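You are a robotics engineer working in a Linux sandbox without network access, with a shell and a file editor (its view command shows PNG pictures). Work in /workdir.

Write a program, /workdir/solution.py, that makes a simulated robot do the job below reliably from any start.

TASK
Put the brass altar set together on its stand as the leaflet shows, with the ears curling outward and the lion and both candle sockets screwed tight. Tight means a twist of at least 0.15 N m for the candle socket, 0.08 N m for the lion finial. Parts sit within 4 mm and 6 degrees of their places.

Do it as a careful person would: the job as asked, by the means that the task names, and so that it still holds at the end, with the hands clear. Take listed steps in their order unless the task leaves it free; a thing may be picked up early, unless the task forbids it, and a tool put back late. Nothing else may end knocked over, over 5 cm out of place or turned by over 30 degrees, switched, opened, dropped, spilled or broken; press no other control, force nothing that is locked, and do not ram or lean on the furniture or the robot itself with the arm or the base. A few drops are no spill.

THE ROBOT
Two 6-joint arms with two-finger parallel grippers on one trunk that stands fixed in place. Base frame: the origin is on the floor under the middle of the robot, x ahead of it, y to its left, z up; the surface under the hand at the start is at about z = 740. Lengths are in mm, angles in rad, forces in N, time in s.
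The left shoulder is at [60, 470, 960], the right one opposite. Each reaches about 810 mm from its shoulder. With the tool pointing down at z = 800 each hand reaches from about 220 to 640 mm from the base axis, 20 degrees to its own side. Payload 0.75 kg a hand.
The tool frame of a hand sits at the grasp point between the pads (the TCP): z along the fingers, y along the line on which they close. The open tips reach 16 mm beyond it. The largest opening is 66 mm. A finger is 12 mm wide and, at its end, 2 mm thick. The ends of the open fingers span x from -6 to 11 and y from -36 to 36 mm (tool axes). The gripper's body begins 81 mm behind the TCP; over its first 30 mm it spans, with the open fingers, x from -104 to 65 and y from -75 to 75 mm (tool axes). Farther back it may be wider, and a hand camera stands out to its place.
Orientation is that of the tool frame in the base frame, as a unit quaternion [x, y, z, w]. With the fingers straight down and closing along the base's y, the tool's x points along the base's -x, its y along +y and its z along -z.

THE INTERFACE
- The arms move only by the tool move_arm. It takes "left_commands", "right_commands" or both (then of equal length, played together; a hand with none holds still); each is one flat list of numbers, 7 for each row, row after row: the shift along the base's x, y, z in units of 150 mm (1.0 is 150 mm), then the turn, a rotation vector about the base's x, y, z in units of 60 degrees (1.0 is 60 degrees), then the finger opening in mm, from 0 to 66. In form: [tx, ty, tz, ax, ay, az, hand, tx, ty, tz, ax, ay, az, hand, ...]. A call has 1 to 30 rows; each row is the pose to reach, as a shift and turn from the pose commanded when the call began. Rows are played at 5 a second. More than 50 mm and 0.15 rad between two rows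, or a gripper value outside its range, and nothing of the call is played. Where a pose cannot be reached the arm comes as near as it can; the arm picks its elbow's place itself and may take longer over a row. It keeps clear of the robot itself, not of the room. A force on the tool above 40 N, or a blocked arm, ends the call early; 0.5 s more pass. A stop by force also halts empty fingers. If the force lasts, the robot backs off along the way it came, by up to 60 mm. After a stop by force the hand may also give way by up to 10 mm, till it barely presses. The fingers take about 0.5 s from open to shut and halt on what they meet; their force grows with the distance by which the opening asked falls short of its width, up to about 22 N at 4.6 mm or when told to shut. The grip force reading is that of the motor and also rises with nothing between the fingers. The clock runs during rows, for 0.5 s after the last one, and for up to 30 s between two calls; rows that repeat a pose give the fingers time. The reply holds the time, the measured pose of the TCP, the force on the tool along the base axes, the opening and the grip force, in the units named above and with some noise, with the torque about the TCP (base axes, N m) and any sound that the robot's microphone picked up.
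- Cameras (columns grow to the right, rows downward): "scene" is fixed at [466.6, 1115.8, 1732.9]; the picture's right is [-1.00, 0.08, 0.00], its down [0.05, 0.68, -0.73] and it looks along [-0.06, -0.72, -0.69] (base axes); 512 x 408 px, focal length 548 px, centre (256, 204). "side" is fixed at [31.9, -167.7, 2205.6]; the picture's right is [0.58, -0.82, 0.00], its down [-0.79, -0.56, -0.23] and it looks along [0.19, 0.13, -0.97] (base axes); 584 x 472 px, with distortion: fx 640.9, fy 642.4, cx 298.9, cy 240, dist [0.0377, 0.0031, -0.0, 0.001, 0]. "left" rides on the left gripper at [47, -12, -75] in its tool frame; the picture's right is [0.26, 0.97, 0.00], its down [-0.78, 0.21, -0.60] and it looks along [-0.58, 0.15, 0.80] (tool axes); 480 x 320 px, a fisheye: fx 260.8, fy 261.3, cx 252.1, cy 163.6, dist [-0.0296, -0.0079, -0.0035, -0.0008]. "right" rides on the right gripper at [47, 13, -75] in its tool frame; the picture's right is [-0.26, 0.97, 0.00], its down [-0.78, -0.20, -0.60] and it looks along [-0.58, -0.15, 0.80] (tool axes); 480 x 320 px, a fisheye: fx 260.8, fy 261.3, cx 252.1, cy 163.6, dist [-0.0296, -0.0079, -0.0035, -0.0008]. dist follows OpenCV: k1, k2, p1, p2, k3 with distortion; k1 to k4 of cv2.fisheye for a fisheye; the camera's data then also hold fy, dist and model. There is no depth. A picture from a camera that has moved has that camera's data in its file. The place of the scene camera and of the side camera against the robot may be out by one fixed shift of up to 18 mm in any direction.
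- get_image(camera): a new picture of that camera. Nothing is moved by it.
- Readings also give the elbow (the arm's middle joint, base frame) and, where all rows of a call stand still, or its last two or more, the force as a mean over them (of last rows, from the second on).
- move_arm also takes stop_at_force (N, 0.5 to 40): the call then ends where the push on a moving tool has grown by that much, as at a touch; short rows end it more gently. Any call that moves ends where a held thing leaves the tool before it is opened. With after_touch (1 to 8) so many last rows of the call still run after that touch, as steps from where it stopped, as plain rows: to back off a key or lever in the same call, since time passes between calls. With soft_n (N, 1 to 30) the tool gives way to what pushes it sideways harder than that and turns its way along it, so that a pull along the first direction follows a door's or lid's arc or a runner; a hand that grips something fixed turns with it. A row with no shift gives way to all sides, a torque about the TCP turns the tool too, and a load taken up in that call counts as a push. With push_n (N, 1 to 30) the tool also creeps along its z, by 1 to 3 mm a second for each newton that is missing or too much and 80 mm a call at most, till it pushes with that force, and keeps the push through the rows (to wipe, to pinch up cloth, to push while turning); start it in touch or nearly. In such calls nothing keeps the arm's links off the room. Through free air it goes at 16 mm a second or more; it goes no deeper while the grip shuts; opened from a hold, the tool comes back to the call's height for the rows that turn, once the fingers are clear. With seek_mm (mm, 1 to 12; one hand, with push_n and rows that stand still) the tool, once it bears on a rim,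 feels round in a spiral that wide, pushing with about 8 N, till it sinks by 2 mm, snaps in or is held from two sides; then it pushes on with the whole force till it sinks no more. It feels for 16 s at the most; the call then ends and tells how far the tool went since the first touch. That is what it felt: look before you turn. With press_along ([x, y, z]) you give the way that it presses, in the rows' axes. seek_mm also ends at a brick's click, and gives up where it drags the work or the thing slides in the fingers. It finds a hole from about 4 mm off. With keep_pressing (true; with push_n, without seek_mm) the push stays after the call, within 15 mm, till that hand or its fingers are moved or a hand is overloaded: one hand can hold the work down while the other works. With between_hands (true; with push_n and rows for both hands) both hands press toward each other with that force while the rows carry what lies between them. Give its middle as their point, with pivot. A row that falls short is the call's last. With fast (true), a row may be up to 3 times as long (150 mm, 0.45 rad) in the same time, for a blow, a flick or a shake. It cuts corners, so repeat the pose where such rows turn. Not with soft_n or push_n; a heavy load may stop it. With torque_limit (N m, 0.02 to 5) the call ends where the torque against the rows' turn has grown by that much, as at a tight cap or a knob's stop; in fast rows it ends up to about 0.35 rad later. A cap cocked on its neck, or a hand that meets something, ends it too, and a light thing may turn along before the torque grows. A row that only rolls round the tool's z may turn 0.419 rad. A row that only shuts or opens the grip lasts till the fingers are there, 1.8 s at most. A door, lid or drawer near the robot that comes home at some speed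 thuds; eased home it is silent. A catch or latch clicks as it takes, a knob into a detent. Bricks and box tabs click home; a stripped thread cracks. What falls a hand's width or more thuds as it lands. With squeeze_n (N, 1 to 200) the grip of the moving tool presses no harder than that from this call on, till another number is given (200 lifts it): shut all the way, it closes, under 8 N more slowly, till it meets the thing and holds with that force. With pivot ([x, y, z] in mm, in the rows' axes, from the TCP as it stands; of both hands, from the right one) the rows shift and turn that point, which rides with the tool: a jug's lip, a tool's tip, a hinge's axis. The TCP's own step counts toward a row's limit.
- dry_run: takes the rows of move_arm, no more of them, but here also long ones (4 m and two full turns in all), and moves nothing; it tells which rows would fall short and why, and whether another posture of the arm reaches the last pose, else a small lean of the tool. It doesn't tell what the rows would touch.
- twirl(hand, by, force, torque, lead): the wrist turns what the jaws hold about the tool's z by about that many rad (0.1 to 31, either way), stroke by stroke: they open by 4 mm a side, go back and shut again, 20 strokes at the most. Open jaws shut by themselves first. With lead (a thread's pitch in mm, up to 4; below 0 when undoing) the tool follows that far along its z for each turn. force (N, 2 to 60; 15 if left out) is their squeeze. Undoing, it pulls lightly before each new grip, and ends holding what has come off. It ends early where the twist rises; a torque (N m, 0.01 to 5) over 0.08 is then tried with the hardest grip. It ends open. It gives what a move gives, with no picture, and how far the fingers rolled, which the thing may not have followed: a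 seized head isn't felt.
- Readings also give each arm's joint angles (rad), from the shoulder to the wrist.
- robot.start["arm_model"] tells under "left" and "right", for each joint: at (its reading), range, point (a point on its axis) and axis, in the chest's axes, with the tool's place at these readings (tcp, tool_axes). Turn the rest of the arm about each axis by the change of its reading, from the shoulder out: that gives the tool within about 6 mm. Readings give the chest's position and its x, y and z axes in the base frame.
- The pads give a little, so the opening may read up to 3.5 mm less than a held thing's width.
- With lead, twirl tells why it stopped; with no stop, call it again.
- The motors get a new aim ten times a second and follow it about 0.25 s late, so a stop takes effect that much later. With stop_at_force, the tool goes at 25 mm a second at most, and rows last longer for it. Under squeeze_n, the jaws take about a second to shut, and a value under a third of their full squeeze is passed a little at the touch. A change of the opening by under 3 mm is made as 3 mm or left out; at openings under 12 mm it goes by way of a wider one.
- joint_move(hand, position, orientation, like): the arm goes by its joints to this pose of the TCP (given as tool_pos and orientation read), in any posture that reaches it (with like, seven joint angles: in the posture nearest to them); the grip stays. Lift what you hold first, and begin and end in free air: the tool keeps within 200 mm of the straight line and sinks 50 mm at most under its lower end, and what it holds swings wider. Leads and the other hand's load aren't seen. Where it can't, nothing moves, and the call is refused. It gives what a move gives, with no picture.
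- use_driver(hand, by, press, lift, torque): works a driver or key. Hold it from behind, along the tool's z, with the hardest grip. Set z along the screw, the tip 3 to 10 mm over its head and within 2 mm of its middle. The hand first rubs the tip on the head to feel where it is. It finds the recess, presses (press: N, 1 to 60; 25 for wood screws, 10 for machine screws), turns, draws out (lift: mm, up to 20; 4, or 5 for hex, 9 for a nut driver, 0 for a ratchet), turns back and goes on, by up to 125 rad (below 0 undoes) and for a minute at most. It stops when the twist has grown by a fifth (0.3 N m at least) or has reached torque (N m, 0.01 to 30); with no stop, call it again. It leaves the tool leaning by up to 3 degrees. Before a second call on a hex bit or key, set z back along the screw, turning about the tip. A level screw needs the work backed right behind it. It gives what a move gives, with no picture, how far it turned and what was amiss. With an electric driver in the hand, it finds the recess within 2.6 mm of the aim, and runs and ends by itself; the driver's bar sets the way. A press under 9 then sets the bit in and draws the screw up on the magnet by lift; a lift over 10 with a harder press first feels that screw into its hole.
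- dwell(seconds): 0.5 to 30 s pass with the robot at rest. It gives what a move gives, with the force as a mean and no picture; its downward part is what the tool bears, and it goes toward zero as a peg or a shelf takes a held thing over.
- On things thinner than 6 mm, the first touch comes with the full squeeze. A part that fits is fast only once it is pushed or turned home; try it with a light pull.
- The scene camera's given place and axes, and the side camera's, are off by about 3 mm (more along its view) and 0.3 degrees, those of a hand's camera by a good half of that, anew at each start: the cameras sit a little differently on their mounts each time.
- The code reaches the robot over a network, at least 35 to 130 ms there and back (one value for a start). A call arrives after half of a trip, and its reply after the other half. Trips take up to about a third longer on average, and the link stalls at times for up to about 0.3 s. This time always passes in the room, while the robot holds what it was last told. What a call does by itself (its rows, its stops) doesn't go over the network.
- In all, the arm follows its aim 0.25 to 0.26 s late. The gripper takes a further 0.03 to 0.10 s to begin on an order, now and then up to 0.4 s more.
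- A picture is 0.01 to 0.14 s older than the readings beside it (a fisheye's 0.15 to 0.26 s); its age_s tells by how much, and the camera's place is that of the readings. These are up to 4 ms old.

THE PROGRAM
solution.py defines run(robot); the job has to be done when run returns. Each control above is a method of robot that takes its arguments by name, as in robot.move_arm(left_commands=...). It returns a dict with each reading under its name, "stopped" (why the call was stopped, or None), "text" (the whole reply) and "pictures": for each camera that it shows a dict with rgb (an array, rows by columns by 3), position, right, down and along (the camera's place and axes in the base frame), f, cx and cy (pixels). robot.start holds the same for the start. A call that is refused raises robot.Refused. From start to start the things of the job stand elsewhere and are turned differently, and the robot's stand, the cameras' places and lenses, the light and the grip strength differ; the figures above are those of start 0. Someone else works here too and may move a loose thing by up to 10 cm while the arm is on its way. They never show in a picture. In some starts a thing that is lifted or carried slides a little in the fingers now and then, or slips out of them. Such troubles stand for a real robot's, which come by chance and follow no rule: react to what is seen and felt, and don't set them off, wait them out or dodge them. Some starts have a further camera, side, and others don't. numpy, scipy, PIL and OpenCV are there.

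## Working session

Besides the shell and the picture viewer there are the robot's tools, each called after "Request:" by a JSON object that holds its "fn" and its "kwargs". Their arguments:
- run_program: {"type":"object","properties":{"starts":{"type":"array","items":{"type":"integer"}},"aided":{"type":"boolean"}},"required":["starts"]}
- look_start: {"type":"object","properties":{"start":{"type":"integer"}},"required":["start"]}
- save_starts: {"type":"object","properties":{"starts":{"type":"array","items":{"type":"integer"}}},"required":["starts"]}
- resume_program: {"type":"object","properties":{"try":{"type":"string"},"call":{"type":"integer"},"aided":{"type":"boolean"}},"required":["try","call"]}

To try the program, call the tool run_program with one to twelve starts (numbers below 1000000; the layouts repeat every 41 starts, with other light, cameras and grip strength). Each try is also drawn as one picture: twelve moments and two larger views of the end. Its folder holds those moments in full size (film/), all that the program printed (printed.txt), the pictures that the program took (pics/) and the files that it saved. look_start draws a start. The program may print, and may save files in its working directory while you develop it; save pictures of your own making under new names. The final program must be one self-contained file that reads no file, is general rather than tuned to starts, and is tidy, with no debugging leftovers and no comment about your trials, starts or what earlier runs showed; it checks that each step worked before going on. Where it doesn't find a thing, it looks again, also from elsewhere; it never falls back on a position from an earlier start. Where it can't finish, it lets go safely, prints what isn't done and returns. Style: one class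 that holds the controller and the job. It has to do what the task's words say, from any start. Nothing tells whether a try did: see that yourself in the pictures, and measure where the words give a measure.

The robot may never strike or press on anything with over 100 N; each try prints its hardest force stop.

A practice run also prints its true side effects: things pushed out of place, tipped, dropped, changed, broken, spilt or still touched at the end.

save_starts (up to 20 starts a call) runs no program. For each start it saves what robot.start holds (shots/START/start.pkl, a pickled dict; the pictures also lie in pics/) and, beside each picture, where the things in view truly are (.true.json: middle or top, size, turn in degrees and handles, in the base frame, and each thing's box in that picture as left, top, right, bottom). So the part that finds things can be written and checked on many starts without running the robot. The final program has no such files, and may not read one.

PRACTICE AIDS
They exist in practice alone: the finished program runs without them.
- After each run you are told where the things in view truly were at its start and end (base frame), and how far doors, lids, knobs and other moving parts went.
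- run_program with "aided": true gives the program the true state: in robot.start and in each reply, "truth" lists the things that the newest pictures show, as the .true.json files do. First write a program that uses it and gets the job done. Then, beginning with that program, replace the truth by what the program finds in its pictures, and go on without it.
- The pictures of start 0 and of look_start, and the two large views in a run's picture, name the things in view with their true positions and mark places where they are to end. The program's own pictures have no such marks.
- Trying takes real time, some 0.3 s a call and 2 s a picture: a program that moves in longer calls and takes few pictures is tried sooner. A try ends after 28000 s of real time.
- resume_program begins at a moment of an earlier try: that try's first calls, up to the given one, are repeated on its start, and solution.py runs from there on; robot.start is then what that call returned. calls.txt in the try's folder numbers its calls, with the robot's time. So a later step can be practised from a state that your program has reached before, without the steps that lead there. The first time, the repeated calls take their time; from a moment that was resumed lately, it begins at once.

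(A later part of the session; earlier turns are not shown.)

Request:
{"fn": "run_program", "kwargs": {"starts": [89,90,92,93,94,95,96,98,99,100,101,102], "aided": false}}

```text
start 89: the program ran to its end; ended at 1946 s after 901 calls; force stops 0; side effects: none; picture: runs/038_start89/film.png
truly, at the start (base frame, mm): altar stand middle [408.0, 43.0, 755.0], turned -90.0 degrees; candlestick foot middle [308.0, 411.0, 822.0], turned 156.0 degrees; brass baluster middle [318.0, 313.0, 763.0], turned -93.0 degrees; wax catcher middle [257.0, -23.0, 753.0], turned -113.0 degrees; brass sleeve middle [269.0, 113.0, 760.0], turned -81.0 degrees; altar candle middle [292.0, -248.0, 781.0], turned -90.0 degrees; candlestick foot middle [533.0, -212.0, 822.0], turned -30.0 degrees; brass baluster middle [508.0, -367.0, 763.0], turned 96.0 degrees; wax catcher middle [398.0, -236.0, 753.0], turned -151.0 degrees; brass sleeve middle [286.0, 164.0, 760.0], turned 63.0 degrees; altar candle middle [292.0, -408.0, 781.0], turned -90.0 degrees; brass incense burner middle [655.0, 177.0, 791.0], turned -165.0 degrees; burner ear middle [292.0, -307.0, 787.0], turned -90.0 degrees; burner ear middle [292.0, -363.0, 787.0], turned -90.0 degrees; burner lid middle [235.0, -143.0, 761.0], turned 143.0 degrees; candle socket middle [228.0, 280.0, 756.0], turned 91.0 degrees
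truly, at the end (base frame, mm): altar stand middle [408.0, 43.0, 755.0], turned -90.0 degrees; candlestick foot middle [408.0, 183.0, 846.0], turned 78.0 degrees; brass baluster middle [409.0, 183.0, 829.0], turned -88.0 degrees; wax catcher middle [409.0, 183.0, 865.0], turned -70.0 degrees; brass sleeve middle [407.0, -96.0, 898.0], turned 78.0 degrees; altar candle middle [408.0, 183.0, 969.0], turned 178.0 degrees; candlestick foot middle [406.0, -95.0, 846.0], turned -171.0 degrees; brass baluster middle [406.0, -96.0, 829.0], turned -79.0 degrees; wax catcher middle [406.0, -96.0, 865.0], turned 67.0 degrees; brass sleeve middle [408.0, 183.0, 898.0], turned 88.0 degrees; altar candle middle [406.0, -95.0, 969.0], turned 46.0 degrees; brass incense burner middle [408.0, 44.0, 815.0], turned 89.0 degrees; burner ear middle [410.0, 115.0, 865.0], turned 89.0 degrees; burner ear middle [406.0, -28.0, 865.0], turned -91.0 degrees; burner lid middle [408.0, 45.0, 881.0], turned 86.0 degrees; candle socket middle [408.0, 183.0, 934.0], turned -19.0 degrees
The lion went down 6.01 turns and took 0.34 N m.
The socket went down 4.00 turns and took 0.32 N m.
The socket went down 4.00 turns and took 0.22 N m.
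The altar set is together.

start 90: the program ran to its end; ended at 2334 s after 1173 calls; force stops 0; side effects: none; picture: runs/038_start90/film.png
truly, at the start (base frame, mm): altar stand middle [500.0, 22.0, 755.0], turned -90.0 degrees; candlestick foot middle [458.0, 322.0, 822.0], turned 180.0 degrees; brass baluster middle [633.0, 210.0, 763.0], turned 54.0 degrees; wax catcher middle [331.0, 285.0, 753.0], turned -76.0 degrees; brass sleeve middle [372.0, 429.0, 760.0], turned 142.0 degrees; altar candle middle [374.0, -143.0, 781.0], turned -101.0 degrees; candlestick foot middle [591.0, -296.0, 822.0], turned -74.0 degrees; brass baluster middle [662.0, -178.0, 763.0], turned 70.0 degrees; wax catcher middle [529.0, -436.0, 753.0], turned 3.0 degrees; brass sleeve middle [440.0, -322.0, 760.0], turned 59.0 degrees; altar candle middle [345.0, -300.0, 781.0], turned -101.0 degrees; brass incense burner middle [665.0, 458.0, 791.0], turned 69.0 degrees; burner ear middle [363.0, -201.0, 787.0], turned -101.0 degrees; burner ear middle [353.0, -256.0, 787.0], turned -101.0 degrees; burner lid middle [479.0, -247.0, 761.0], turned -12.0 degrees; candle socket middle [339.0, 188.0, 756.0], turned -104.0 degrees
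truly, at the end (base frame, mm): altar stand middle [500.0, 22.0, 755.0], turned -90.0 degrees; candlestick foot middle [500.0, 159.0, 846.0], turned -83.0 degrees; brass baluster middle [500.0, 159.0, 829.0], turned -179.0 degrees; wax catcher middle [499.0, 159.0, 865.0], turned -8.0 degrees; brass sleeve middle [499.0, 159.0, 898.0], turned -151.0 degrees; altar candle middle [500.0, 158.0, 969.0], turned -76.0 degrees; candlestick foot middle [499.0, -117.0, 846.0], turned -162.0 degrees; brass baluster middle [498.0, -117.0, 829.0], turned -16.0 degrees; wax catcher middle [498.0, -117.0, 865.0], turned -98.0 degrees; brass sleeve middle [499.0, -117.0, 898.0], turned -95.0 degrees; altar candle middle [498.0, -116.0, 969.0], turned -150.0 degrees; brass incense burner middle [500.0, 21.0, 815.0], turned -92.0 degrees; burner ear middle [502.0, 93.0, 865.0], turned 88.0 degrees; burner ear middle [498.0, -50.0, 865.0], turned -92.0 degrees; burner lid middle [500.0, 21.0, 881.0], turned 86.0 degrees; candle socket middle [500.0, 159.0, 934.0], turned -38.0 degrees
Setback: the lion slipped out of the fingers.
The lion went down 6.01 turns and took 0.43 N m.
The socket went down 4.00 turns and took 0.22 N m.
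The socket went down 3.96 turns and took 0.26 N m.
The altar set is together.

start 92: the program ran to its end; ended at 1957 s after 919 calls; force stops 0; side effects: none; picture: runs/038_start92/film.png
truly, at the start (base frame, mm): altar stand middle [426.0, 115.0, 755.0], turned -92.0 degrees; candlestick foot middle [307.0, 87.0, 822.0], turned -89.0 degrees; brass baluster middle [422.0, 533.0, 763.0], turned -28.0 degrees; wax catcher middle [259.0, 547.0, 753.0], turned -56.0 degrees; brass sleeve middle [515.0, 392.0, 760.0], turned -111.0 degrees; altar candle middle [245.0, -93.0, 781.0], turned -89.0 degrees; candlestick foot middle [465.0, -166.0, 822.0], turned 4.0 degrees; brass baluster middle [570.0, -231.0, 763.0], turned 10.0 degrees; wax catcher middle [476.0, -364.0, 753.0], turned 23.0 degrees; brass sleeve middle [332.0, 196.0, 760.0], turned -178.0 degrees; altar candle middle [248.0, -253.0, 781.0], turned -89.0 degrees; brass incense burner middle [571.0, 482.0, 791.0], turned -15.0 degrees; burner ear middle [246.0, -152.0, 787.0], turned -89.0 degrees; burner ear middle [247.0, -208.0, 787.0], turned -89.0 degrees; burner lid middle [353.0, -221.0, 761.0], turned -15.0 degrees; candle socket middle [220.0, 103.0, 756.0], turned 66.0 degrees
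truly, at the end (base frame, mm): altar stand middle [426.0, 115.0, 755.0], turned -92.0 degrees; candlestick foot middle [430.0, 252.0, 846.0], turned 99.0 degrees; brass baluster middle [430.0, 251.0, 829.0], turned -172.0 degrees; wax catcher middle [429.0, 252.0, 865.0], turned 116.0 degrees; brass sleeve middle [430.0, 252.0, 898.0], turned 44.0 degrees; altar candle middle [430.0, 251.0, 969.0], turned -23.0 degrees; candlestick foot middle [420.0, -24.0, 846.0], turned -113.0 degrees; brass baluster middle [420.0, -25.0, 829.0], turned -78.0 degrees; wax catcher middle [421.0, -25.0, 865.0], turned -34.0 degrees; brass sleeve middle [420.0, -25.0, 898.0], turned -71.0 degrees; altar candle middle [420.0, -24.0, 969.0], turned 43.0 degrees; brass incense burner middle [426.0, 115.0, 815.0], turned -94.0 degrees; burner ear middle [430.0, 186.0, 865.0], turned 86.0 degrees; burner ear middle [421.0, 43.0, 865.0], turned -94.0 degrees; burner lid middle [426.0, 114.0, 881.0], turned 83.0 degrees; candle socket middle [420.0, -24.0, 934.0], turned -8.0 degrees
Setback: the left hand was stopped short.
The lion went down 6.01 turns and took 0.38 N m.
The socket went down 4.00 turns and took 0.22 N m.
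The socket went down 4.00 turns and took 0.28 N m.
The altar set is together.

start 93: the program ran to its end; ended at 1891 s after 924 calls; force stops 0; side effects: none; picture: runs/038_start93/film.png
truly, at the start (base frame, mm): altar stand middle [569.0, 294.0, 755.0], turned 93.0 degrees; candlestick foot middle [372.0, 355.0, 822.0], turned -50.0 degrees; brass baluster middle [352.0, 561.0, 763.0], turned -94.0 degrees; wax catcher middle [343.0, 474.0, 753.0], turned -96.0 degrees; brass sleeve middle [305.0, 273.0, 760.0], turned 80.0 degrees; altar candle middle [304.0, 23.0, 781.0], turned -85.0 degrees; candlestick foot middle [568.0, 38.0, 822.0], turned -109.0 degrees; brass baluster middle [527.0, -72.0, 763.0], turned -158.0 degrees; wax catcher middle [505.0, -308.0, 753.0], turned -178.0 degrees; brass sleeve middle [454.0, 123.0, 760.0], turned 146.0 degrees; altar candle middle [317.0, -137.0, 781.0], turned -85.0 degrees; brass incense burner middle [515.0, 584.0, 791.0], turned -58.0 degrees; burner ear middle [308.0, -36.0, 787.0], turned -85.0 degrees; burner ear middle [313.0, -92.0, 787.0], turned -85.0 degrees; burner lid middle [375.0, 200.0, 761.0], turned 92.0 degrees; candle socket middle [447.0, 45.0, 756.0], turned 8.0 degrees
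truly, at the end (base frame, mm): altar stand middle [569.0, 294.0, 755.0], turned 93.0 degrees; candlestick foot middle [561.0, 433.0, 846.0], turned -134.0 degrees; brass baluster middle [561.0, 433.0, 829.0], turned -31.0 degrees; wax catcher middle [561.0, 434.0, 865.0], turned 137.0 degrees; brass sleeve middle [561.0, 433.0, 898.0], turned 30.0 degrees; altar candle middle [561.0, 433.0, 969.0], turned -42.0 degrees; candlestick foot middle [576.0, 156.0, 846.0], turned -126.0 degrees; brass baluster middle [576.0, 155.0, 829.0], turned -159.0 degrees; wax catcher middle [576.0, 155.0, 865.0], turned -160.0 degrees; brass sleeve middle [576.0, 156.0, 898.0], turned 51.0 degrees; altar candle middle [576.0, 156.0, 969.0], turned -37.0 degrees; brass incense burner middle [569.0, 295.0, 815.0], turned -87.0 degrees; burner ear middle [566.0, 366.0, 865.0], turned 93.0 degrees; burner ear middle [572.0, 223.0, 865.0], turned -87.0 degrees; burner lid middle [569.0, 295.0, 881.0], turned 90.0 degrees; candle socket middle [576.0, 156.0, 934.0], turned -28.0 degrees
The lion went down 6.01 turns and took 0.56 N m.
The socket went down 4.00 turns and took 0.31 N m.
The socket went down 3.99 turns and took 0.25 N m.
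The altar set is together.

start 94: the program ran to its end; ended at 1978 s after 926 calls; force stops 0; side effects: none; picture: runs/038_start94/film.png
truly, at the start (base frame, mm): altar stand middle [417.0, 99.0, 755.0], turned -90.0 degrees; candlestick foot middle [287.0, 523.0, 822.0], turned -54.0 degrees; brass baluster middle [426.0, 590.0, 763.0], turned -10.0 degrees; wax catcher middle [430.0, 377.0, 753.0], turned -128.0 degrees; brass sleeve middle [453.0, 511.0, 760.0], turned 143.0 degrees; altar candle middle [275.0, -111.0, 781.0], turned -89.0 degrees; candlestick foot middle [484.0, -191.0, 822.0], turned 3.0 degrees; brass baluster middle [466.0, -278.0, 763.0], turned -18.0 degrees; wax catcher middle [329.0, -422.0, 753.0], turned -137.0 degrees; brass sleeve middle [279.0, 327.0, 760.0], turned -47.0 degrees; altar candle middle [278.0, -271.0, 781.0], turned -89.0 degrees; brass incense burner middle [598.0, 382.0, 791.0], turned 141.0 degrees; burner ear middle [276.0, -170.0, 787.0], turned -89.0 degrees; burner ear middle [277.0, -226.0, 787.0], turned -89.0 degrees; burner lid middle [379.0, -153.0, 761.0], turned -84.0 degrees; candle socket middle [270.0, 223.0, 756.0], turned 35.0 degrees
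truly, at the end (base frame, mm): altar stand middle [417.0, 99.0, 755.0], turned -90.0 degrees; candlestick foot middle [417.0, 238.0, 846.0], turned -94.0 degrees; brass baluster middle [418.0, 238.0, 829.0], turned 48.0 degrees; wax catcher middle [418.0, 238.0, 865.0], turned -124.0 degrees; brass sleeve middle [417.0, -41.0, 898.0], turned 52.0 degrees; altar candle middle [418.0, 238.0, 969.0], turned -61.0 degrees; candlestick foot middle [417.0, -41.0, 846.0], turned -102.0 degrees; brass baluster middle [417.0, -41.0, 829.0], turned -53.0 degrees; wax catcher middle [417.0, -41.0, 865.0], turned -142.0 degrees; brass sleeve middle [418.0, 238.0, 898.0], turned 19.0 degrees; altar candle middle [417.0, -40.0, 969.0], turned -135.0 degrees; brass incense burner middle [417.0, 99.0, 815.0], turned 88.0 degrees; burner ear middle [419.0, 170.0, 865.0], turned 88.0 degrees; burner ear middle [415.0, 27.0, 865.0], turned -92.0 degrees; burner lid middle [417.0, 98.0, 881.0], turned -94.0 degrees; candle socket middle [417.0, 238.0, 934.0], turned 70.0 degrees
The lion went down 6.01 turns and took 0.34 N m.
The socket went down 4.00 turns and took 0.19 N m.
The socket went down 4.00 turns and took 0.28 N m.
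The altar set is together.

start 95: the program ran to its end; ended at 2100 s after 993 calls; force stops 0; side effects: none; picture: runs/038_start95/film.png
truly, at the start (base frame, mm): altar stand middle [417.0, 34.0, 755.0], turned -91.0 degrees; candlestick foot middle [283.0, 461.0, 822.0], turned 39.0 degrees; brass baluster middle [217.0, 366.0, 763.0], turned -80.0 degrees; wax catcher middle [257.0, 220.0, 753.0], turned -177.0 degrees; brass sleeve middle [505.0, 275.0, 760.0], turned -127.0 degrees; altar candle middle [248.0, -195.0, 781.0], turned -99.0 degrees; candlestick foot middle [542.0, -88.0, 822.0], turned -60.0 degrees; brass baluster middle [551.0, -229.0, 763.0], turned -36.0 degrees; wax catcher middle [431.0, -265.0, 753.0], turned 20.0 degrees; brass sleeve middle [249.0, -100.0, 760.0], turned -99.0 degrees; altar candle middle [223.0, -353.0, 781.0], turned -99.0 degrees; brass incense burner middle [619.0, 106.0, 791.0], turned -98.0 degrees; burner ear middle [238.0, -254.0, 787.0], turned -99.0 degrees; burner ear middle [230.0, -309.0, 787.0], turned -99.0 degrees; burner lid middle [544.0, -314.0, 761.0], turned -173.0 degrees; candle socket middle [267.0, 140.0, 756.0], turned -133.0 degrees
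truly, at the end (base frame, mm): altar stand middle [417.0, 34.0, 755.0], turned -91.0 degrees; candlestick foot middle [419.0, 173.0, 846.0], turned -126.0 degrees; brass baluster middle [419.0, 173.0, 829.0], turned -106.0 degrees; wax catcher middle [419.0, 172.0, 865.0], turned 153.0 degrees; brass sleeve middle [419.0, 172.0, 898.0], turned 97.0 degrees; altar candle middle [419.0, 173.0, 969.0], turned -61.0 degrees; candlestick foot middle [414.0, -103.0, 846.0], turned -168.0 degrees; brass baluster middle [414.0, -104.0, 829.0], turned -143.0 degrees; wax catcher middle [413.0, -103.0, 865.0], turned -61.0 degrees; brass sleeve middle [414.0, -103.0, 898.0], turned 59.0 degrees; altar candle middle [414.0, -103.0, 969.0], turned 15.0 degrees; brass incense burner middle [417.0, 35.0, 815.0], turned -92.0 degrees; burner ear middle [419.0, 106.0, 865.0], turned 88.0 degrees; burner ear middle [415.0, -37.0, 865.0], turned -92.0 degrees; burner lid middle [417.0, 36.0, 881.0], turned -94.0 degrees; candle socket middle [419.0, 173.0, 934.0], turned 121.0 degrees
The lion went down 6.01 turns and took 0.43 N m.
The socket went down 4.00 turns and took 0.29 N m.
The socket went down 4.00 turns and took 0.28 N m.
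The altar set is together.

start 96: the program ran to its end; ended at 1933 s after 906 calls; force stops 0; side effects: none; picture: runs/038_start96/film.png
truly, at the start (base frame, mm): altar stand middle [415.0, 0.0, 755.0], turned -90.0 degrees; candlestick foot middle [544.0, 225.0, 822.0], turned -23.0 degrees; brass baluster middle [237.0, 415.0, 763.0], turned 42.0 degrees; wax catcher middle [285.0, 218.0, 753.0], turned -108.0 degrees; brass sleeve middle [331.0, 321.0, 760.0], turned 104.0 degrees; altar candle middle [251.0, -225.0, 781.0], turned -97.0 degrees; candlestick foot middle [531.0, -337.0, 822.0], turned -66.0 degrees; brass baluster middle [519.0, -178.0, 763.0], turned -10.0 degrees; wax catcher middle [378.0, -271.0, 753.0], turned 43.0 degrees; brass sleeve middle [253.0, 40.0, 760.0], turned 176.0 degrees; altar candle middle [231.0, -384.0, 781.0], turned -97.0 degrees; brass incense burner middle [464.0, 404.0, 791.0], turned -77.0 degrees; burner ear middle [244.0, -284.0, 787.0], turned -97.0 degrees; burner ear middle [237.0, -339.0, 787.0], turned -97.0 degrees; burner lid middle [279.0, -103.0, 761.0], turned -149.0 degrees; candle socket middle [227.0, 95.0, 756.0], turned 159.0 degrees
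truly, at the end (base frame, mm): altar stand middle [415.0, 0.0, 755.0], turned -90.0 degrees; candlestick foot middle [416.0, 139.0, 846.0], turned -154.0 degrees; brass baluster middle [416.0, 139.0, 829.0], turned 9.0 degrees; wax catcher middle [416.0, 139.0, 865.0], turned 116.0 degrees; brass sleeve middle [415.0, 139.0, 898.0], turned -28.0 degrees; altar candle middle [416.0, 139.0, 969.0], turned -179.0 degrees; candlestick foot middle [414.0, -137.0, 846.0], turned -92.0 degrees; brass baluster middle [415.0, -137.0, 829.0], turned -110.0 degrees; wax catcher middle [414.0, -138.0, 865.0], turned -124.0 degrees; brass sleeve middle [414.0, -137.0, 898.0], turned 1.0 degrees; altar candle middle [414.0, -137.0, 969.0], turned -165.0 degrees; brass incense burner middle [414.0, 1.0, 815.0], turned -90.0 degrees; burner ear middle [415.0, 72.0, 865.0], turned 90.0 degrees; burner ear middle [414.0, -71.0, 865.0], turned -90.0 degrees; burner lid middle [414.0, 1.0, 881.0], turned -93.0 degrees; candle socket middle [416.0, 139.0, 934.0], turned 146.0 degrees
The lion went down 6.01 turns and took 0.60 N m.
Setback: the catcher is no longer where it was.
The socket went down 4.00 turns and took 0.35 N m.
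The socket went down 4.00 turns and took 0.26 N m.
The altar set is together.

start 98: the program ran to its end; ended at 1197 s after 550 calls; force stops 0; side effects: none; picture: runs/038_start98/film.png
truly, at the start (base frame, mm): altar stand middle [425.0, 22.0, 755.0], turned 90.0 degrees; candlestick foot middle [442.0, 467.0, 822.0], turned 29.0 degrees; brass baluster middle [239.0, 227.0, 763.0], turned -111.0 degrees; wax catcher middle [284.0, 370.0, 753.0], turned -61.0 degrees; brass sleeve middle [452.0, 258.0, 760.0], turned -27.0 degrees; altar candle middle [240.0, -198.0, 781.0], turned -96.0 degrees; candlestick foot middle [516.0, -254.0, 822.0], turned -98.0 degrees; brass baluster middle [496.0, -400.0, 763.0], turned -83.0 degrees; wax catcher middle [376.0, -425.0, 753.0], turned -124.0 degrees; brass sleeve middle [222.0, 11.0, 760.0], turned 81.0 degrees; altar candle middle [222.0, -357.0, 781.0], turned -96.0 degrees; brass incense burner middle [622.0, 315.0, 791.0], turned -164.0 degrees; burner ear middle [233.0, -257.0, 787.0], turned -96.0 degrees; burner ear middle [227.0, -313.0, 787.0], turned -96.0 degrees; burner lid middle [370.0, -275.0, 761.0], turned 174.0 degrees; candle socket middle [436.0, 308.0, 756.0], turned 16.0 degrees
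truly, at the end (base frame, mm): altar stand middle [425.0, 22.0, 755.0], turned 90.0 degrees; candlestick foot middle [426.0, 160.0, 846.0], turned -32.0 degrees; brass baluster middle [190.0, 214.0, 758.0], turned -70.0 degrees; wax catcher middle [284.0, 370.0, 753.0], turned -61.0 degrees; brass sleeve middle [452.0, 258.0, 760.0], turned -27.0 degrees; altar candle middle [240.0, -198.0, 781.0], turned -96.0 degrees; candlestick foot middle [425.0, -114.0, 846.0], turned -57.0 degrees; brass baluster middle [426.0, -113.0, 829.0], turned 37.0 degrees; wax catcher middle [376.0, -425.0, 753.0], turned -124.0 degrees; brass sleeve middle [222.0, 11.0, 760.0], turned 81.0 degrees; altar candle middle [222.0, -357.0, 781.0], turned -96.0 degrees; brass incense burner middle [425.0, 23.0, 815.0], turned 90.0 degrees; burner ear middle [425.0, 95.0, 865.0], turned 90.0 degrees; burner ear middle [424.0, -48.0, 865.0], turned -90.0 degrees; burner lid middle [424.0, 23.0, 881.0], turned -93.0 degrees; candle socket middle [436.0, 308.0, 756.0], turned 16.0 degrees
The lion went down 6.01 turns and took 0.38 N m.
Setback: the right hand was stopped short.
Setback: the right hand was stopped short.
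Setback: the baluster slipped out of the fingers.
Setback: no hand can bring the baluster to its place.
Setback: no hand can bring the baluster to its place.
Setback: no hand can bring the baluster to its place.
Setback: no hand can bring the baluster to its place.
Setback: no hand can bring the baluster to its place.
Setback: no hand can bring the baluster to its place.
Setback: no hand can bring the baluster to its place.
Setback: no hand can bring the baluster to its place.
Setback: no hand can bring the baluster to its place.
Setback: no hand can bring the baluster to its place.
Setback: no hand can bring the baluster to its place.
Setback: no hand can bring the baluster to its place.
Setback: no hand can bring the baluster to its place.
Setback: no hand can bring the baluster to its place.
Setback: no hand can bring the baluster to its place.
Setback: no hand can bring the baluster to its place.
Setback: no hand can bring the baluster to its place.
Setback: no hand can bring the baluster to its place.
Not done: baluster, catcher, catcher, sleeve, sleeve, socket, socket, candle, candle.

start 99: the program ran to its end; ended at 2087 s after 1000 calls; force stops 0; side effects: none; picture: runs/038_start99/film.png
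truly, at the start (base frame, mm): altar stand middle [505.0, 54.0, 755.0], turned -85.0 degrees; candlestick foot middle [257.0, 399.0, 822.0], turned 48.0 degrees; brass baluster middle [351.0, 218.0, 763.0], turned -110.0 degrees; wax catcher middle [246.0, 207.0, 753.0], turned -78.0 degrees; brass sleeve middle [442.0, 376.0, 760.0], turned 40.0 degrees; altar candle middle [226.0, -240.0, 781.0], turned -76.0 degrees; candlestick foot middle [333.0, 87.0, 822.0], turned -81.0 degrees; brass baluster middle [536.0, -340.0, 763.0], turned -105.0 degrees; wax catcher middle [419.0, -412.0, 753.0], turned 9.0 degrees; brass sleeve middle [550.0, -251.0, 760.0], turned -72.0 degrees; altar candle middle [265.0, -395.0, 781.0], turned -76.0 degrees; brass incense burner middle [551.0, 383.0, 791.0], turned 111.0 degrees; burner ear middle [240.0, -297.0, 787.0], turned -76.0 degrees; burner ear middle [254.0, -352.0, 787.0], turned -76.0 degrees; burner lid middle [472.0, -199.0, 761.0], turned -94.0 degrees; candle socket middle [395.0, 320.0, 756.0], turned -156.0 degrees
truly, at the end (base frame, mm): altar stand middle [505.0, 54.0, 755.0], turned -86.0 degrees; candlestick foot middle [495.0, 192.0, 846.0], turned -48.0 degrees; brass baluster middle [495.0, 192.0, 829.0], turned 104.0 degrees; wax catcher middle [495.0, 192.0, 865.0], turned -29.0 degrees; brass sleeve middle [495.0, 192.0, 898.0], turned -40.0 degrees; altar candle middle [495.0, 193.0, 969.0], turned 4.0 degrees; candlestick foot middle [515.0, -83.0, 846.0], turned 113.0 degrees; brass baluster middle [515.0, -84.0, 829.0], turned 166.0 degrees; wax catcher middle [516.0, -84.0, 865.0], turned 4.0 degrees; brass sleeve middle [515.0, -83.0, 898.0], turned -173.0 degrees; altar candle middle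 [516.0, -83.0, 969.0], turned 94.0 degrees; brass incense burner middle [505.0, 53.0, 815.0], turned 93.0 degrees; burner ear middle [502.0, 124.0, 865.0], turned 93.0 degrees; burner ear middle [509.0, -18.0, 865.0], turned -87.0 degrees; burner lid middle [506.0, 53.0, 881.0], turned -89.0 degrees; candle socket middle [495.0, 192.0, 934.0], turned 93.0 degrees
The lion went down 6.02 turns and took 0.43 N m.
The socket went down 4.00 turns and took 0.28 N m.
The socket went down 4.00 turns and took 0.24 N m.
The altar set is together.

start 100: the program ran to its end; ended at 2224 s after 1118 calls; force stops 0; side effects: none; picture: runs/038_start100/film.png
truly, at the start (base frame, mm): altar stand middle [508.0, 12.0, 755.0], turned -92.0 degrees; candlestick foot middle [656.0, 52.0, 822.0], turned 48.0 degrees; brass baluster middle [399.0, 330.0, 763.0], turned 152.0 degrees; wax catcher middle [358.0, 217.0, 753.0], turned -150.0 degrees; brass sleeve middle [420.0, 459.0, 760.0], turned 0.0 degrees; altar candle middle [334.0, -248.0, 781.0], turned -80.0 degrees; candlestick foot middle [599.0, -309.0, 822.0], turned -103.0 degrees; brass baluster middle [354.0, -480.0, 763.0], turned 96.0 degrees; wax catcher middle [478.0, -378.0, 753.0], turned -169.0 degrees; brass sleeve middle [661.0, -125.0, 760.0], turned 111.0 degrees; altar candle middle [362.0, -406.0, 781.0], turned -80.0 degrees; brass incense burner middle [768.0, 238.0, 791.0], turned -142.0 degrees; burner ear middle [344.0, -306.0, 787.0], turned -80.0 degrees; burner ear middle [354.0, -361.0, 787.0], turned -80.0 degrees; burner lid middle [595.0, -464.0, 761.0], turned 37.0 degrees; candle socket middle [378.0, 124.0, 756.0], turned -25.0 degrees
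truly, at the end (base frame, mm): altar stand middle [508.0, 12.0, 755.0], turned -92.0 degrees; candlestick foot middle [513.0, 151.0, 846.0], turned -63.0 degrees; brass baluster middle [513.0, 151.0, 829.0], turned -48.0 degrees; wax catcher middle [513.0, 151.0, 865.0], turned 71.0 degrees; brass sleeve middle [513.0, 151.0, 898.0], turned -159.0 degrees; altar candle middle [513.0, 151.0, 969.0], turned 30.0 degrees; candlestick foot middle [504.0, -127.0, 846.0], turned 155.0 degrees; brass baluster middle [504.0, -127.0, 829.0], turned -90.0 degrees; wax catcher middle [504.0, -128.0, 865.0], turned 75.0 degrees; brass sleeve middle [505.0, -127.0, 898.0], turned 12.0 degrees; altar candle middle [504.0, -127.0, 969.0], turned 179.0 degrees; brass incense burner middle [508.0, 12.0, 815.0], turned 87.0 degrees; burner ear middle [512.0, 83.0, 865.0], turned 87.0 degrees; burner ear middle [504.0, -60.0, 865.0], turned -93.0 degrees; burner lid middle [508.0, 13.0, 881.0], turned 84.0 degrees; candle socket middle [513.0, 151.0, 934.0], turned -113.0 degrees
Setback: the burner is no longer where it was.
The lion went down 6.02 turns and took 0.54 N m.
The socket went down 4.00 turns and took 0.26 N m.
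The socket went down 3.98 turns and took 0.26 N m.
The altar set is together.

start 101: the program ran to its end; ended at 1845 s after 842 calls; force stops 0; side effects: none; picture: runs/038_start101/film.png
truly, at the start (base frame, mm): altar stand middle [415.0, 50.0, 755.0], turned -90.0 degrees; candlestick foot middle [588.0, 35.0, 822.0], turned -6.0 degrees; brass baluster middle [244.0, 511.0, 763.0], turned 40.0 degrees; wax catcher middle [266.0, 247.0, 753.0], turned -87.0 degrees; brass sleeve middle [342.0, 394.0, 760.0], turned 4.0 degrees; altar candle middle [227.0, -97.0, 781.0], turned -84.0 degrees; candlestick foot middle [562.0, -184.0, 822.0], turned 34.0 degrees; brass baluster middle [445.0, -203.0, 763.0], turned 152.0 degrees; wax catcher middle [325.0, -368.0, 753.0], turned 56.0 degrees; brass sleeve middle [317.0, -89.0, 760.0], turned -97.0 degrees; altar candle middle [244.0, -256.0, 781.0], turned -84.0 degrees; brass incense burner middle [562.0, 279.0, 791.0], turned -70.0 degrees; burner ear middle [233.0, -156.0, 787.0], turned -84.0 degrees; burner ear middle [239.0, -212.0, 787.0], turned -84.0 degrees; burner lid middle [471.0, -411.0, 761.0], turned 87.0 degrees; candle socket middle [295.0, 354.0, 756.0], turned 174.0 degrees
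truly, at the end (base frame, mm): altar stand middle [415.0, 50.0, 755.0], turned -90.0 degrees; candlestick foot middle [415.0, 187.0, 846.0], turned 117.0 degrees; brass baluster middle [414.0, 187.0, 829.0], turned -110.0 degrees; wax catcher middle [414.0, 187.0, 865.0], turned 64.0 degrees; brass sleeve middle [414.0, 187.0, 898.0], turned 143.0 degrees; altar candle middle [415.0, 187.0, 969.0], turned 29.0 degrees; candlestick foot middle [413.0, -87.0, 846.0], turned -79.0 degrees; brass baluster middle [414.0, -87.0, 829.0], turned 64.0 degrees; wax catcher middle [414.0, -87.0, 865.0], turned -29.0 degrees; brass sleeve middle [414.0, -87.0, 898.0], turned -44.0 degrees; altar candle middle [413.0, -87.0, 969.0], turned 31.0 degrees; brass incense burner middle [415.0, 50.0, 815.0], turned -91.0 degrees; burner ear middle [417.0, 122.0, 865.0], turned 89.0 degrees; burner ear middle [414.0, -21.0, 865.0], turned -91.0 degrees; burner lid middle [415.0, 51.0, 881.0], turned -94.0 degrees; candle socket middle [415.0, 187.0, 934.0], turned -53.0 degrees
The lion went down 6.01 turns and took 0.47 N m.
Setback: the sleeve is no longer where it was.
The socket went down 4.00 turns and took 0.28 N m.
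The socket went down 4.00 turns and took 0.33 N m.
The altar set is together.

start 102: the program ran to its end; ended at 2248 s after 1061 calls; force stops 0; side effects: none; picture: runs/038_start102/film.png
truly, at the start (base frame, mm): altar stand middle [515.0, 50.0, 755.0], turned -90.0 degrees; candlestick foot middle [359.0, 456.0, 822.0], turned 92.0 degrees; brass baluster middle [710.0, 120.0, 763.0], turned 179.0 degrees; wax catcher middle [491.0, 329.0, 753.0], turned 36.0 degrees; brass sleeve middle [528.0, 513.0, 760.0], turned -97.0 degrees; altar candle middle [455.0, -287.0, 781.0], turned -117.0 degrees; candlestick foot middle [562.0, -254.0, 822.0], turned -9.0 degrees; brass baluster middle [376.0, -502.0, 763.0], turned 179.0 degrees; wax catcher middle [569.0, -387.0, 753.0], turned 97.0 degrees; brass sleeve middle [363.0, 71.0, 760.0], turned -134.0 degrees; altar candle middle [382.0, -430.0, 781.0], turned -117.0 degrees; brass incense burner middle [657.0, 295.0, 791.0], turned 102.0 degrees; burner ear middle [428.0, -340.0, 787.0], turned -117.0 degrees; burner ear middle [403.0, -390.0, 787.0], turned -117.0 degrees; burner lid middle [395.0, -78.0, 761.0], turned -20.0 degrees; candle socket middle [306.0, 42.0, 756.0], turned 103.0 degrees
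truly, at the end (base frame, mm): altar stand middle [515.0, 50.0, 755.0], turned -90.0 degrees; candlestick foot middle [515.0, 189.0, 846.0], turned 44.0 degrees; brass baluster middle [515.0, 188.0, 829.0], turned 48.0 degrees; wax catcher middle [515.0, 189.0, 865.0], turned -57.0 degrees; brass sleeve middle [515.0, 189.0, 898.0], turned -176.0 degrees; altar candle middle [514.0, -87.0, 969.0], turned -165.0 degrees; candlestick foot middle [514.0, -87.0, 846.0], turned -139.0 degrees; brass baluster middle [514.0, -87.0, 829.0], turned -33.0 degrees; wax catcher middle [514.0, -87.0, 865.0], turned -35.0 degrees; brass sleeve middle [514.0, -87.0, 898.0], turned 54.0 degrees; altar candle middle [516.0, 189.0, 969.0], turned -44.0 degrees; brass incense burner middle [515.0, 50.0, 815.0], turned 89.0 degrees; burner ear middle [516.0, 122.0, 865.0], turned 89.0 degrees; burner ear middle [514.0, -21.0, 865.0], turned -91.0 degrees; burner lid middle [514.0, 51.0, 881.0], turned -94.0 degrees; candle socket middle [515.0, 189.0, 934.0], turned 56.0 degrees
Setback: the right hand was stopped short.
The lion went down 6.01 turns and took 0.45 N m.
Setback: the foot slid through the fingers.
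The socket went down 4.00 turns and took 0.30 N m.
The socket went down 4.00 turns and took 0.24 N m.
The altar set is together.
```

```bash
cd /workdir; ls runs/038_start98 runs/038_start98/film | head -30; ls runs/038_start98/pics | wc -l; ls runs/038_start98/pics | tail -30 | tr '\n' ' '; sed -n 1,3p runs/038_start98/calls.txt | cut -c1-250; grep -n -i "stop" runs/038_start98/calls.txt | cut -c1-200 | tail
```

```text
runs/038_start98:
calls.txt
film
film.png
pics
printed.txt
solution.py

runs/038_start98/film:
00_0s.png
01_40s.png
02_66s.png
03_149s.png
04_215s.png
05_277s.png
06_393s.png
07_490s.png
08_675s.png
09_933s.png
10_1044s.png
11_1197s.png
328
561_left.json 561_left.png 563_left.json 563_left.png 566_left.json 566_left.png 569_right.json 569_right.png 572_right.json 572_right.png 577_right.json 577_right.png 580_right.json 580_right.png 583_right.json 583_right.png 585_left.json 585_left.png 587_left.json 587_left.png 589_right.json 589_right.png 591_left.json 591_left.png 593_right.json 593_right.png 597_right.json 597_right.png 600_right.json 600_right.png 1 3.7 s move_arm
2 8.1 s move_arm
3 8.2 s get_image
```

View /workdir/runs/038_start98/film.png

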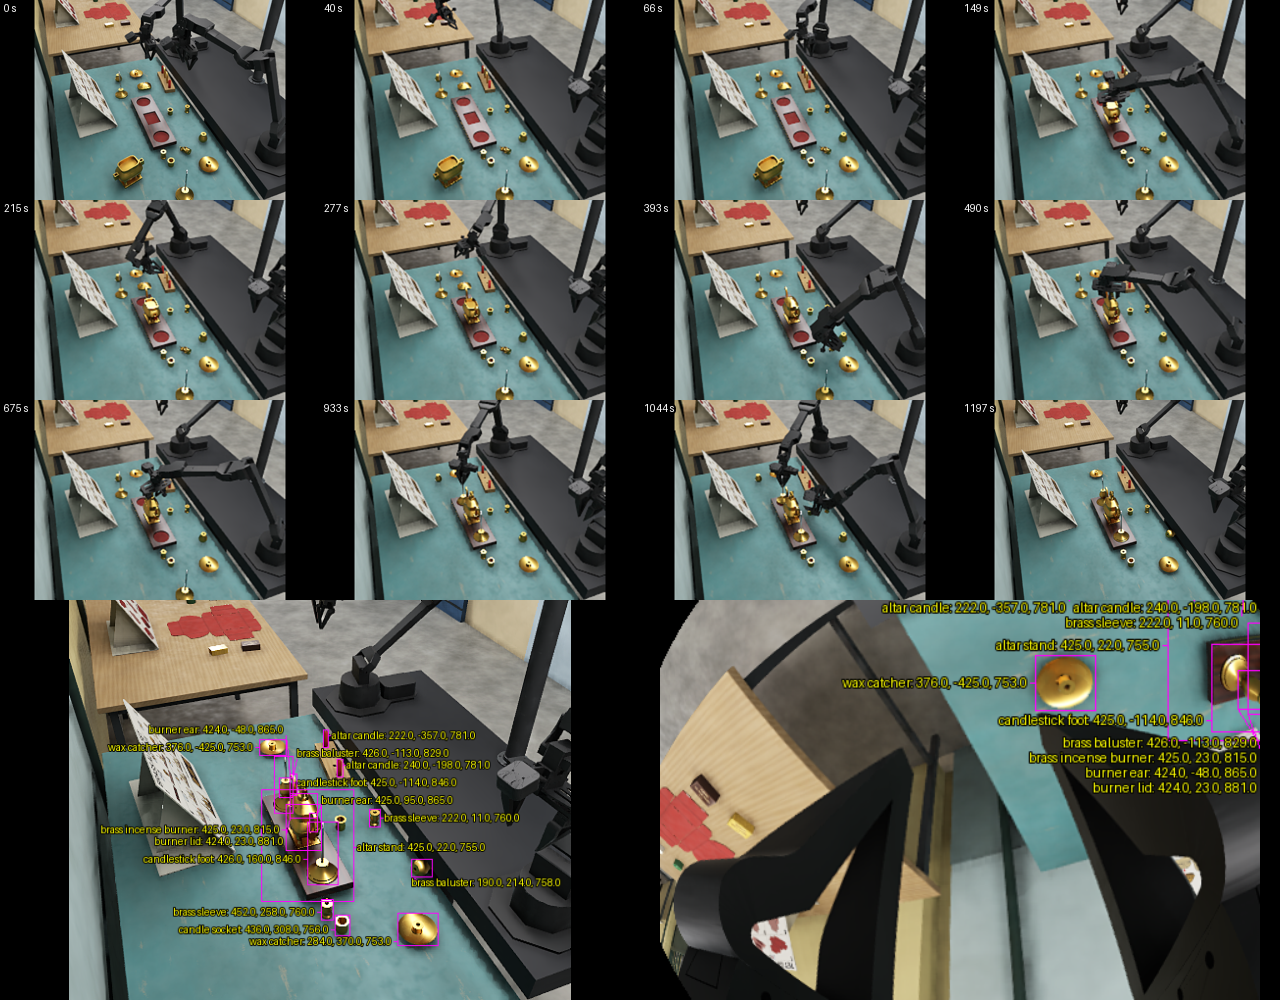

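```bash
cd /workdir; export OMP_NUM_THREADS=1; tail -135 runs/038_start98/calls.txt | awk '{printf "%s:%s:%s ", $1,$2,substr($4,1,4)}'; echo; ls runs/038_start98/pics/*.png | tail -44 | xargs -n1 basename | tr '\n' ' '; python - <<'E'
import glob,cv2,numpy as np,json
fs=sorted(glob.glob('/workdir/runs/038_start98/pics/*.png'))[-30:]
ims=[]
for f in fs:
    im=cv2.imread(f); im=cv2.resize(im,(320,213)); cv2.putText(im,f.split('/')[-1][:-4],(4,16),0,.55,(0,255,255),2); ims.append(im)
cv2.imwrite('/workdir/v/a.png',np.vstack([np.hstack(ims[i:i+5]) for i in range(0,30,5)]))
print(open(fs[-1][:-4]+'.json').read()[:600])
E
```

```text
416:896.3:get_ 417:898.8:move 418:898.9:get_ 419:905.7:move 420:908.2:move 421:911.2:move 422:911.3:get_ 423:916.6:move 424:920.9:move 425:921.0:get_ 426:923.9:move 427:924.0:get_ 428:925.3:move 429:926.8:move 430:929.0:move 431:929.1:get_ 432:933.3:move 433:933.4:get_ 434:936.1:move 435:938.1:move 436:938.2:get_ 437:945.0:move 438:945.1:get_ 439:953.7:move 440:955.5:move 441:955.6:get_ 442:959.3:move 443:960.7:move 444:960.8:get_ 445:968.0:move 446:970.0:move 447:970.1:get_ 448:973.3:move 449:975.3:move 450:975.4:get_ 451:979.2:move 452:979.3:get_ 453:988.0:move 454:991.6:move 455:991.7:get_ 456:993.8:move 457:995.3:move 458:995.4:get_ 459:997.8:move 460:997.9:get_ 461:1000.5:move 462:1000.6:get_ 463:1003.2:move 464:1003.3:get_ 465:1005.9:move 466:1006.0:get_ 467:1008.6:move 468:1008.7:get_ 469:1010.7:move 470:1010.8:get_ 471:1012.7:move 472:1015.5:move 473:1015.6:get_ 474:1019.4:move 475:1019.5:get_ 476:1022.5:move 477:1022.6:get_ 478:1024.1:move 479:1025.5:move 480:1027.0:move 481:1029.2:move 482:1029.3:get_ 483:1033.0:move 484:1033.1:get_ 485:1035.5:move 486:1037.0:move 487:1037.1:get_ 488:1043.9:move 489:1044.0:get_ 490:1047.3:move 491:1047.4:get_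 492:1050.1:move 493:1050.2:get_ 494:1052.7:move 495:1052.8:get_ 496:1060.0:move 497:1061.4:move 498:1064.2:move 499:1064.3:get_ 500:1070.0:move 501:1073.8:move 502:1073.9:get_ 503:1076.9:move 504:1077.0:get_ 505:1078.3:move 506:1079.7:move 507:1082.2:move 508:1083.8:dwel 509:1085.3:move 510:1090.2:move 511:1090.3:get_ 512:1096.7:move 513:1096.8:get_ 514:1103.2:move 515:1103.3:get_ 516:1109.3:move 517:1113.3:move 518:1113.4:get_ 519:1114.9:move 520:1117.7:move 521:1117.8:get_ 522:1119.3:move 523:1120.6:move 524:1122.0:move 525:1124.2:move 526:1124.3:get_ 527:1131.1:move 528:1132.3:move 529:1132.4:get_ 530:1134.2:move 531:1135.4:move 532:1135.5:get_ 533:1141.2:move 534:1141.3:get_ 535:1144.2:move 536:1144.3:get_ 537:1146.8:move 538:1146.9:get_ 539:1149.5:move 540:1149.6:get_ 541:1151.9:move 542:1152.0:get_ 543:1157.6:move 544:1162.0:move 545:1162.2:get_ 546:1164.1:move 547:1166.9:move 548:1167.0:get_ 549:1170.6:move 550:1196.5:move 
481_right.png 484_right.png 486_left.png 489_right.png 492_right.png 495_left.png 498_right.png 500_left.png 504_right.png 507_right.png 509_right.png 511_right.png 513_right.png 515_right.png 517_right.png 519_right.png 522_right.png 524_right.png 526_right.png 531_right.png 533_right.png 536_right.png 539_left.png 541_left.png 543_right.png 545_right.png 549_right.png 552_left.png 554_left.png 561_left.png 563_left.png 566_left.png 569_right.png 572_right.png 577_right.png 580_right.png 583_right.png 585_left.png 587_left.png 589_right.png 591_left.png 593_right.png 597_right.png 600_right.png {"position": [368.1, -195.0, 968.3], "right": [-0.6965, 0.6998, 0.1584], "down": [0.3965, 0.1915, 0.8978], "along": [0.5979, 0.6882, -0.4109], "f": 260.8, "cx": 252.1, "cy": 163.6, "fy": 261.3, "dist": [-0.0296, -0.0079, -0.0035, -0.0008], "model": "fisheye",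 "age_s": 0.182}
```

View /workdir/v/a.png

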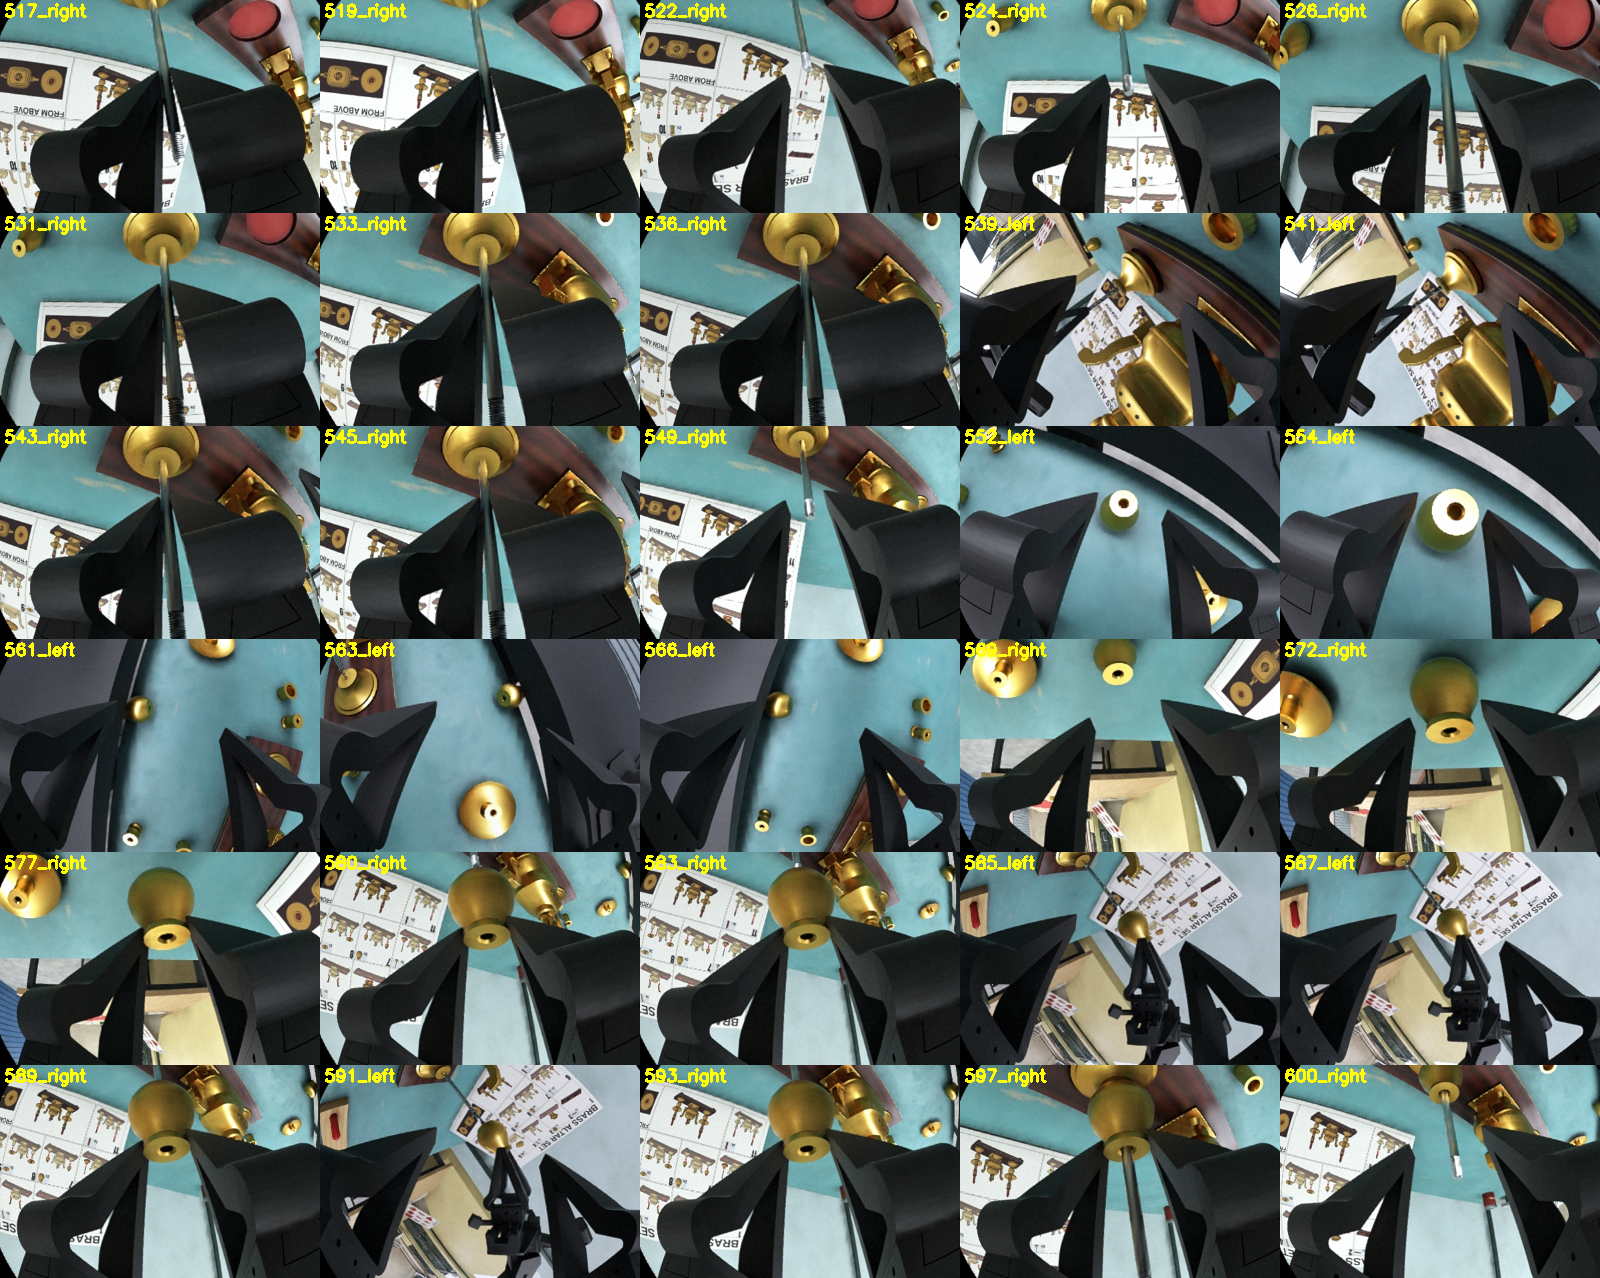

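```bash
cd /workdir; export OMP_NUM_THREADS=1; sed -n 95,141p src/c_arm.py; python - <<'E'
import cv2,numpy as np
ims=[]
for f,(u,v) in (('561_left',(208,105)),('563_left',(283,85)),('566_left',(208,100))):
    im=cv2.imread(f'/workdir/runs/038_start98/pics/{f}.png'); ims.append(cv2.resize(im[max(v-60,0):max(v-60,0)+120,u-60:u+60],None,fx=4,fy=4,interpolation=cv2.INTER_CUBIC))
im=cv2.imread('/workdir/runs/038_start98/film/11_1197s.png'); print(im.shape)
cv2.imwrite('/workdir/v/a.png',np.hstack(ims))
E
```

```text
    return torques


def friction_band(torques):
    """How far each joint trails its aim when it slides."""
    return (np.array([0.25, 0.18, 0.28, 0.16, 0.14, 0.26]) + [0, 0.08, 0.06, 0, 0.05, 0] * abs(torques)) * DEG


def finger_balls(gap):
    one = FINGER_BALLS + [0, gap / 2, 0, 0]
    return np.r_[one, one * [1, -1, 1, 1]]


def solid(a, b, z0, z1, corner=0.0, x=0.0, y=0.0):
    """An upright box with rounded corners: its pose, half sizes and corner radius."""
    return at(x, y, (z0 + z1) / 2), np.array([a, b, (z1 - z0) / 2]), corner


def drum(r, z0, z1, x=0.0, y=0.0):
    return solid(r, r, z0, z1, r, x, y)


def placed(solids, T):
    return [(T @ place, half, corner) for place, half, corner in solids]


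ROBOT_SOLIDS = [solid(200, 604, 798, 834, x=-16), solid(110, 150, 834, 1600, x=-130),
                drum(62, 834, 1010, 60, 470), drum(62, 834, 1010, 60, -470)]


def clearance(T, balls, solids, cap=40.0):
    """For each pose, the least distance (up to cap) between balls that ride on it and the solids."""
    shape, T = T.shape[:-2], T.reshape(-1, 4, 4)
    least = np.full(len(T), cap)
    middle = (balls[:, :3].min(0) + balls[:, :3].max(0)) / 2
    radius = (length(balls[:, :3] - middle) + balls[:, 3]).max()
    centres = T[:, :3, :3] @ middle + T[:, :3, 3]
    for place, half, corner in solids:
        back = inverse(place)
        near = np.flatnonzero(length(np.maximum(abs(carry(back, centres)) - half, 0)) < radius + least)
        if len(near):
            x, y, z = np.moveaxis(abs((back @ T[near])[:, :3] @ np.c_[balls[:, :3], np.ones(len(balls))].T), 1, 0)
            x, y, z = x - (half[0] - corner), y - (half[1] - corner), z - half[2]
            flat = np.hypot(np.maximum(x, 0), np.maximum(y, 0)) + np.minimum(np.maximum(x, y), 0) - corner
            far = np.hypot(np.maximum(flat, 0), np.maximum(z, 0)) + np.minimum(np.maximum(flat, z), 0)
            least[near] = np.minimum(least[near], (far - balls[:, 3]).min(1))
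    return least.reshape(shape)
(400, 640, 3)
```

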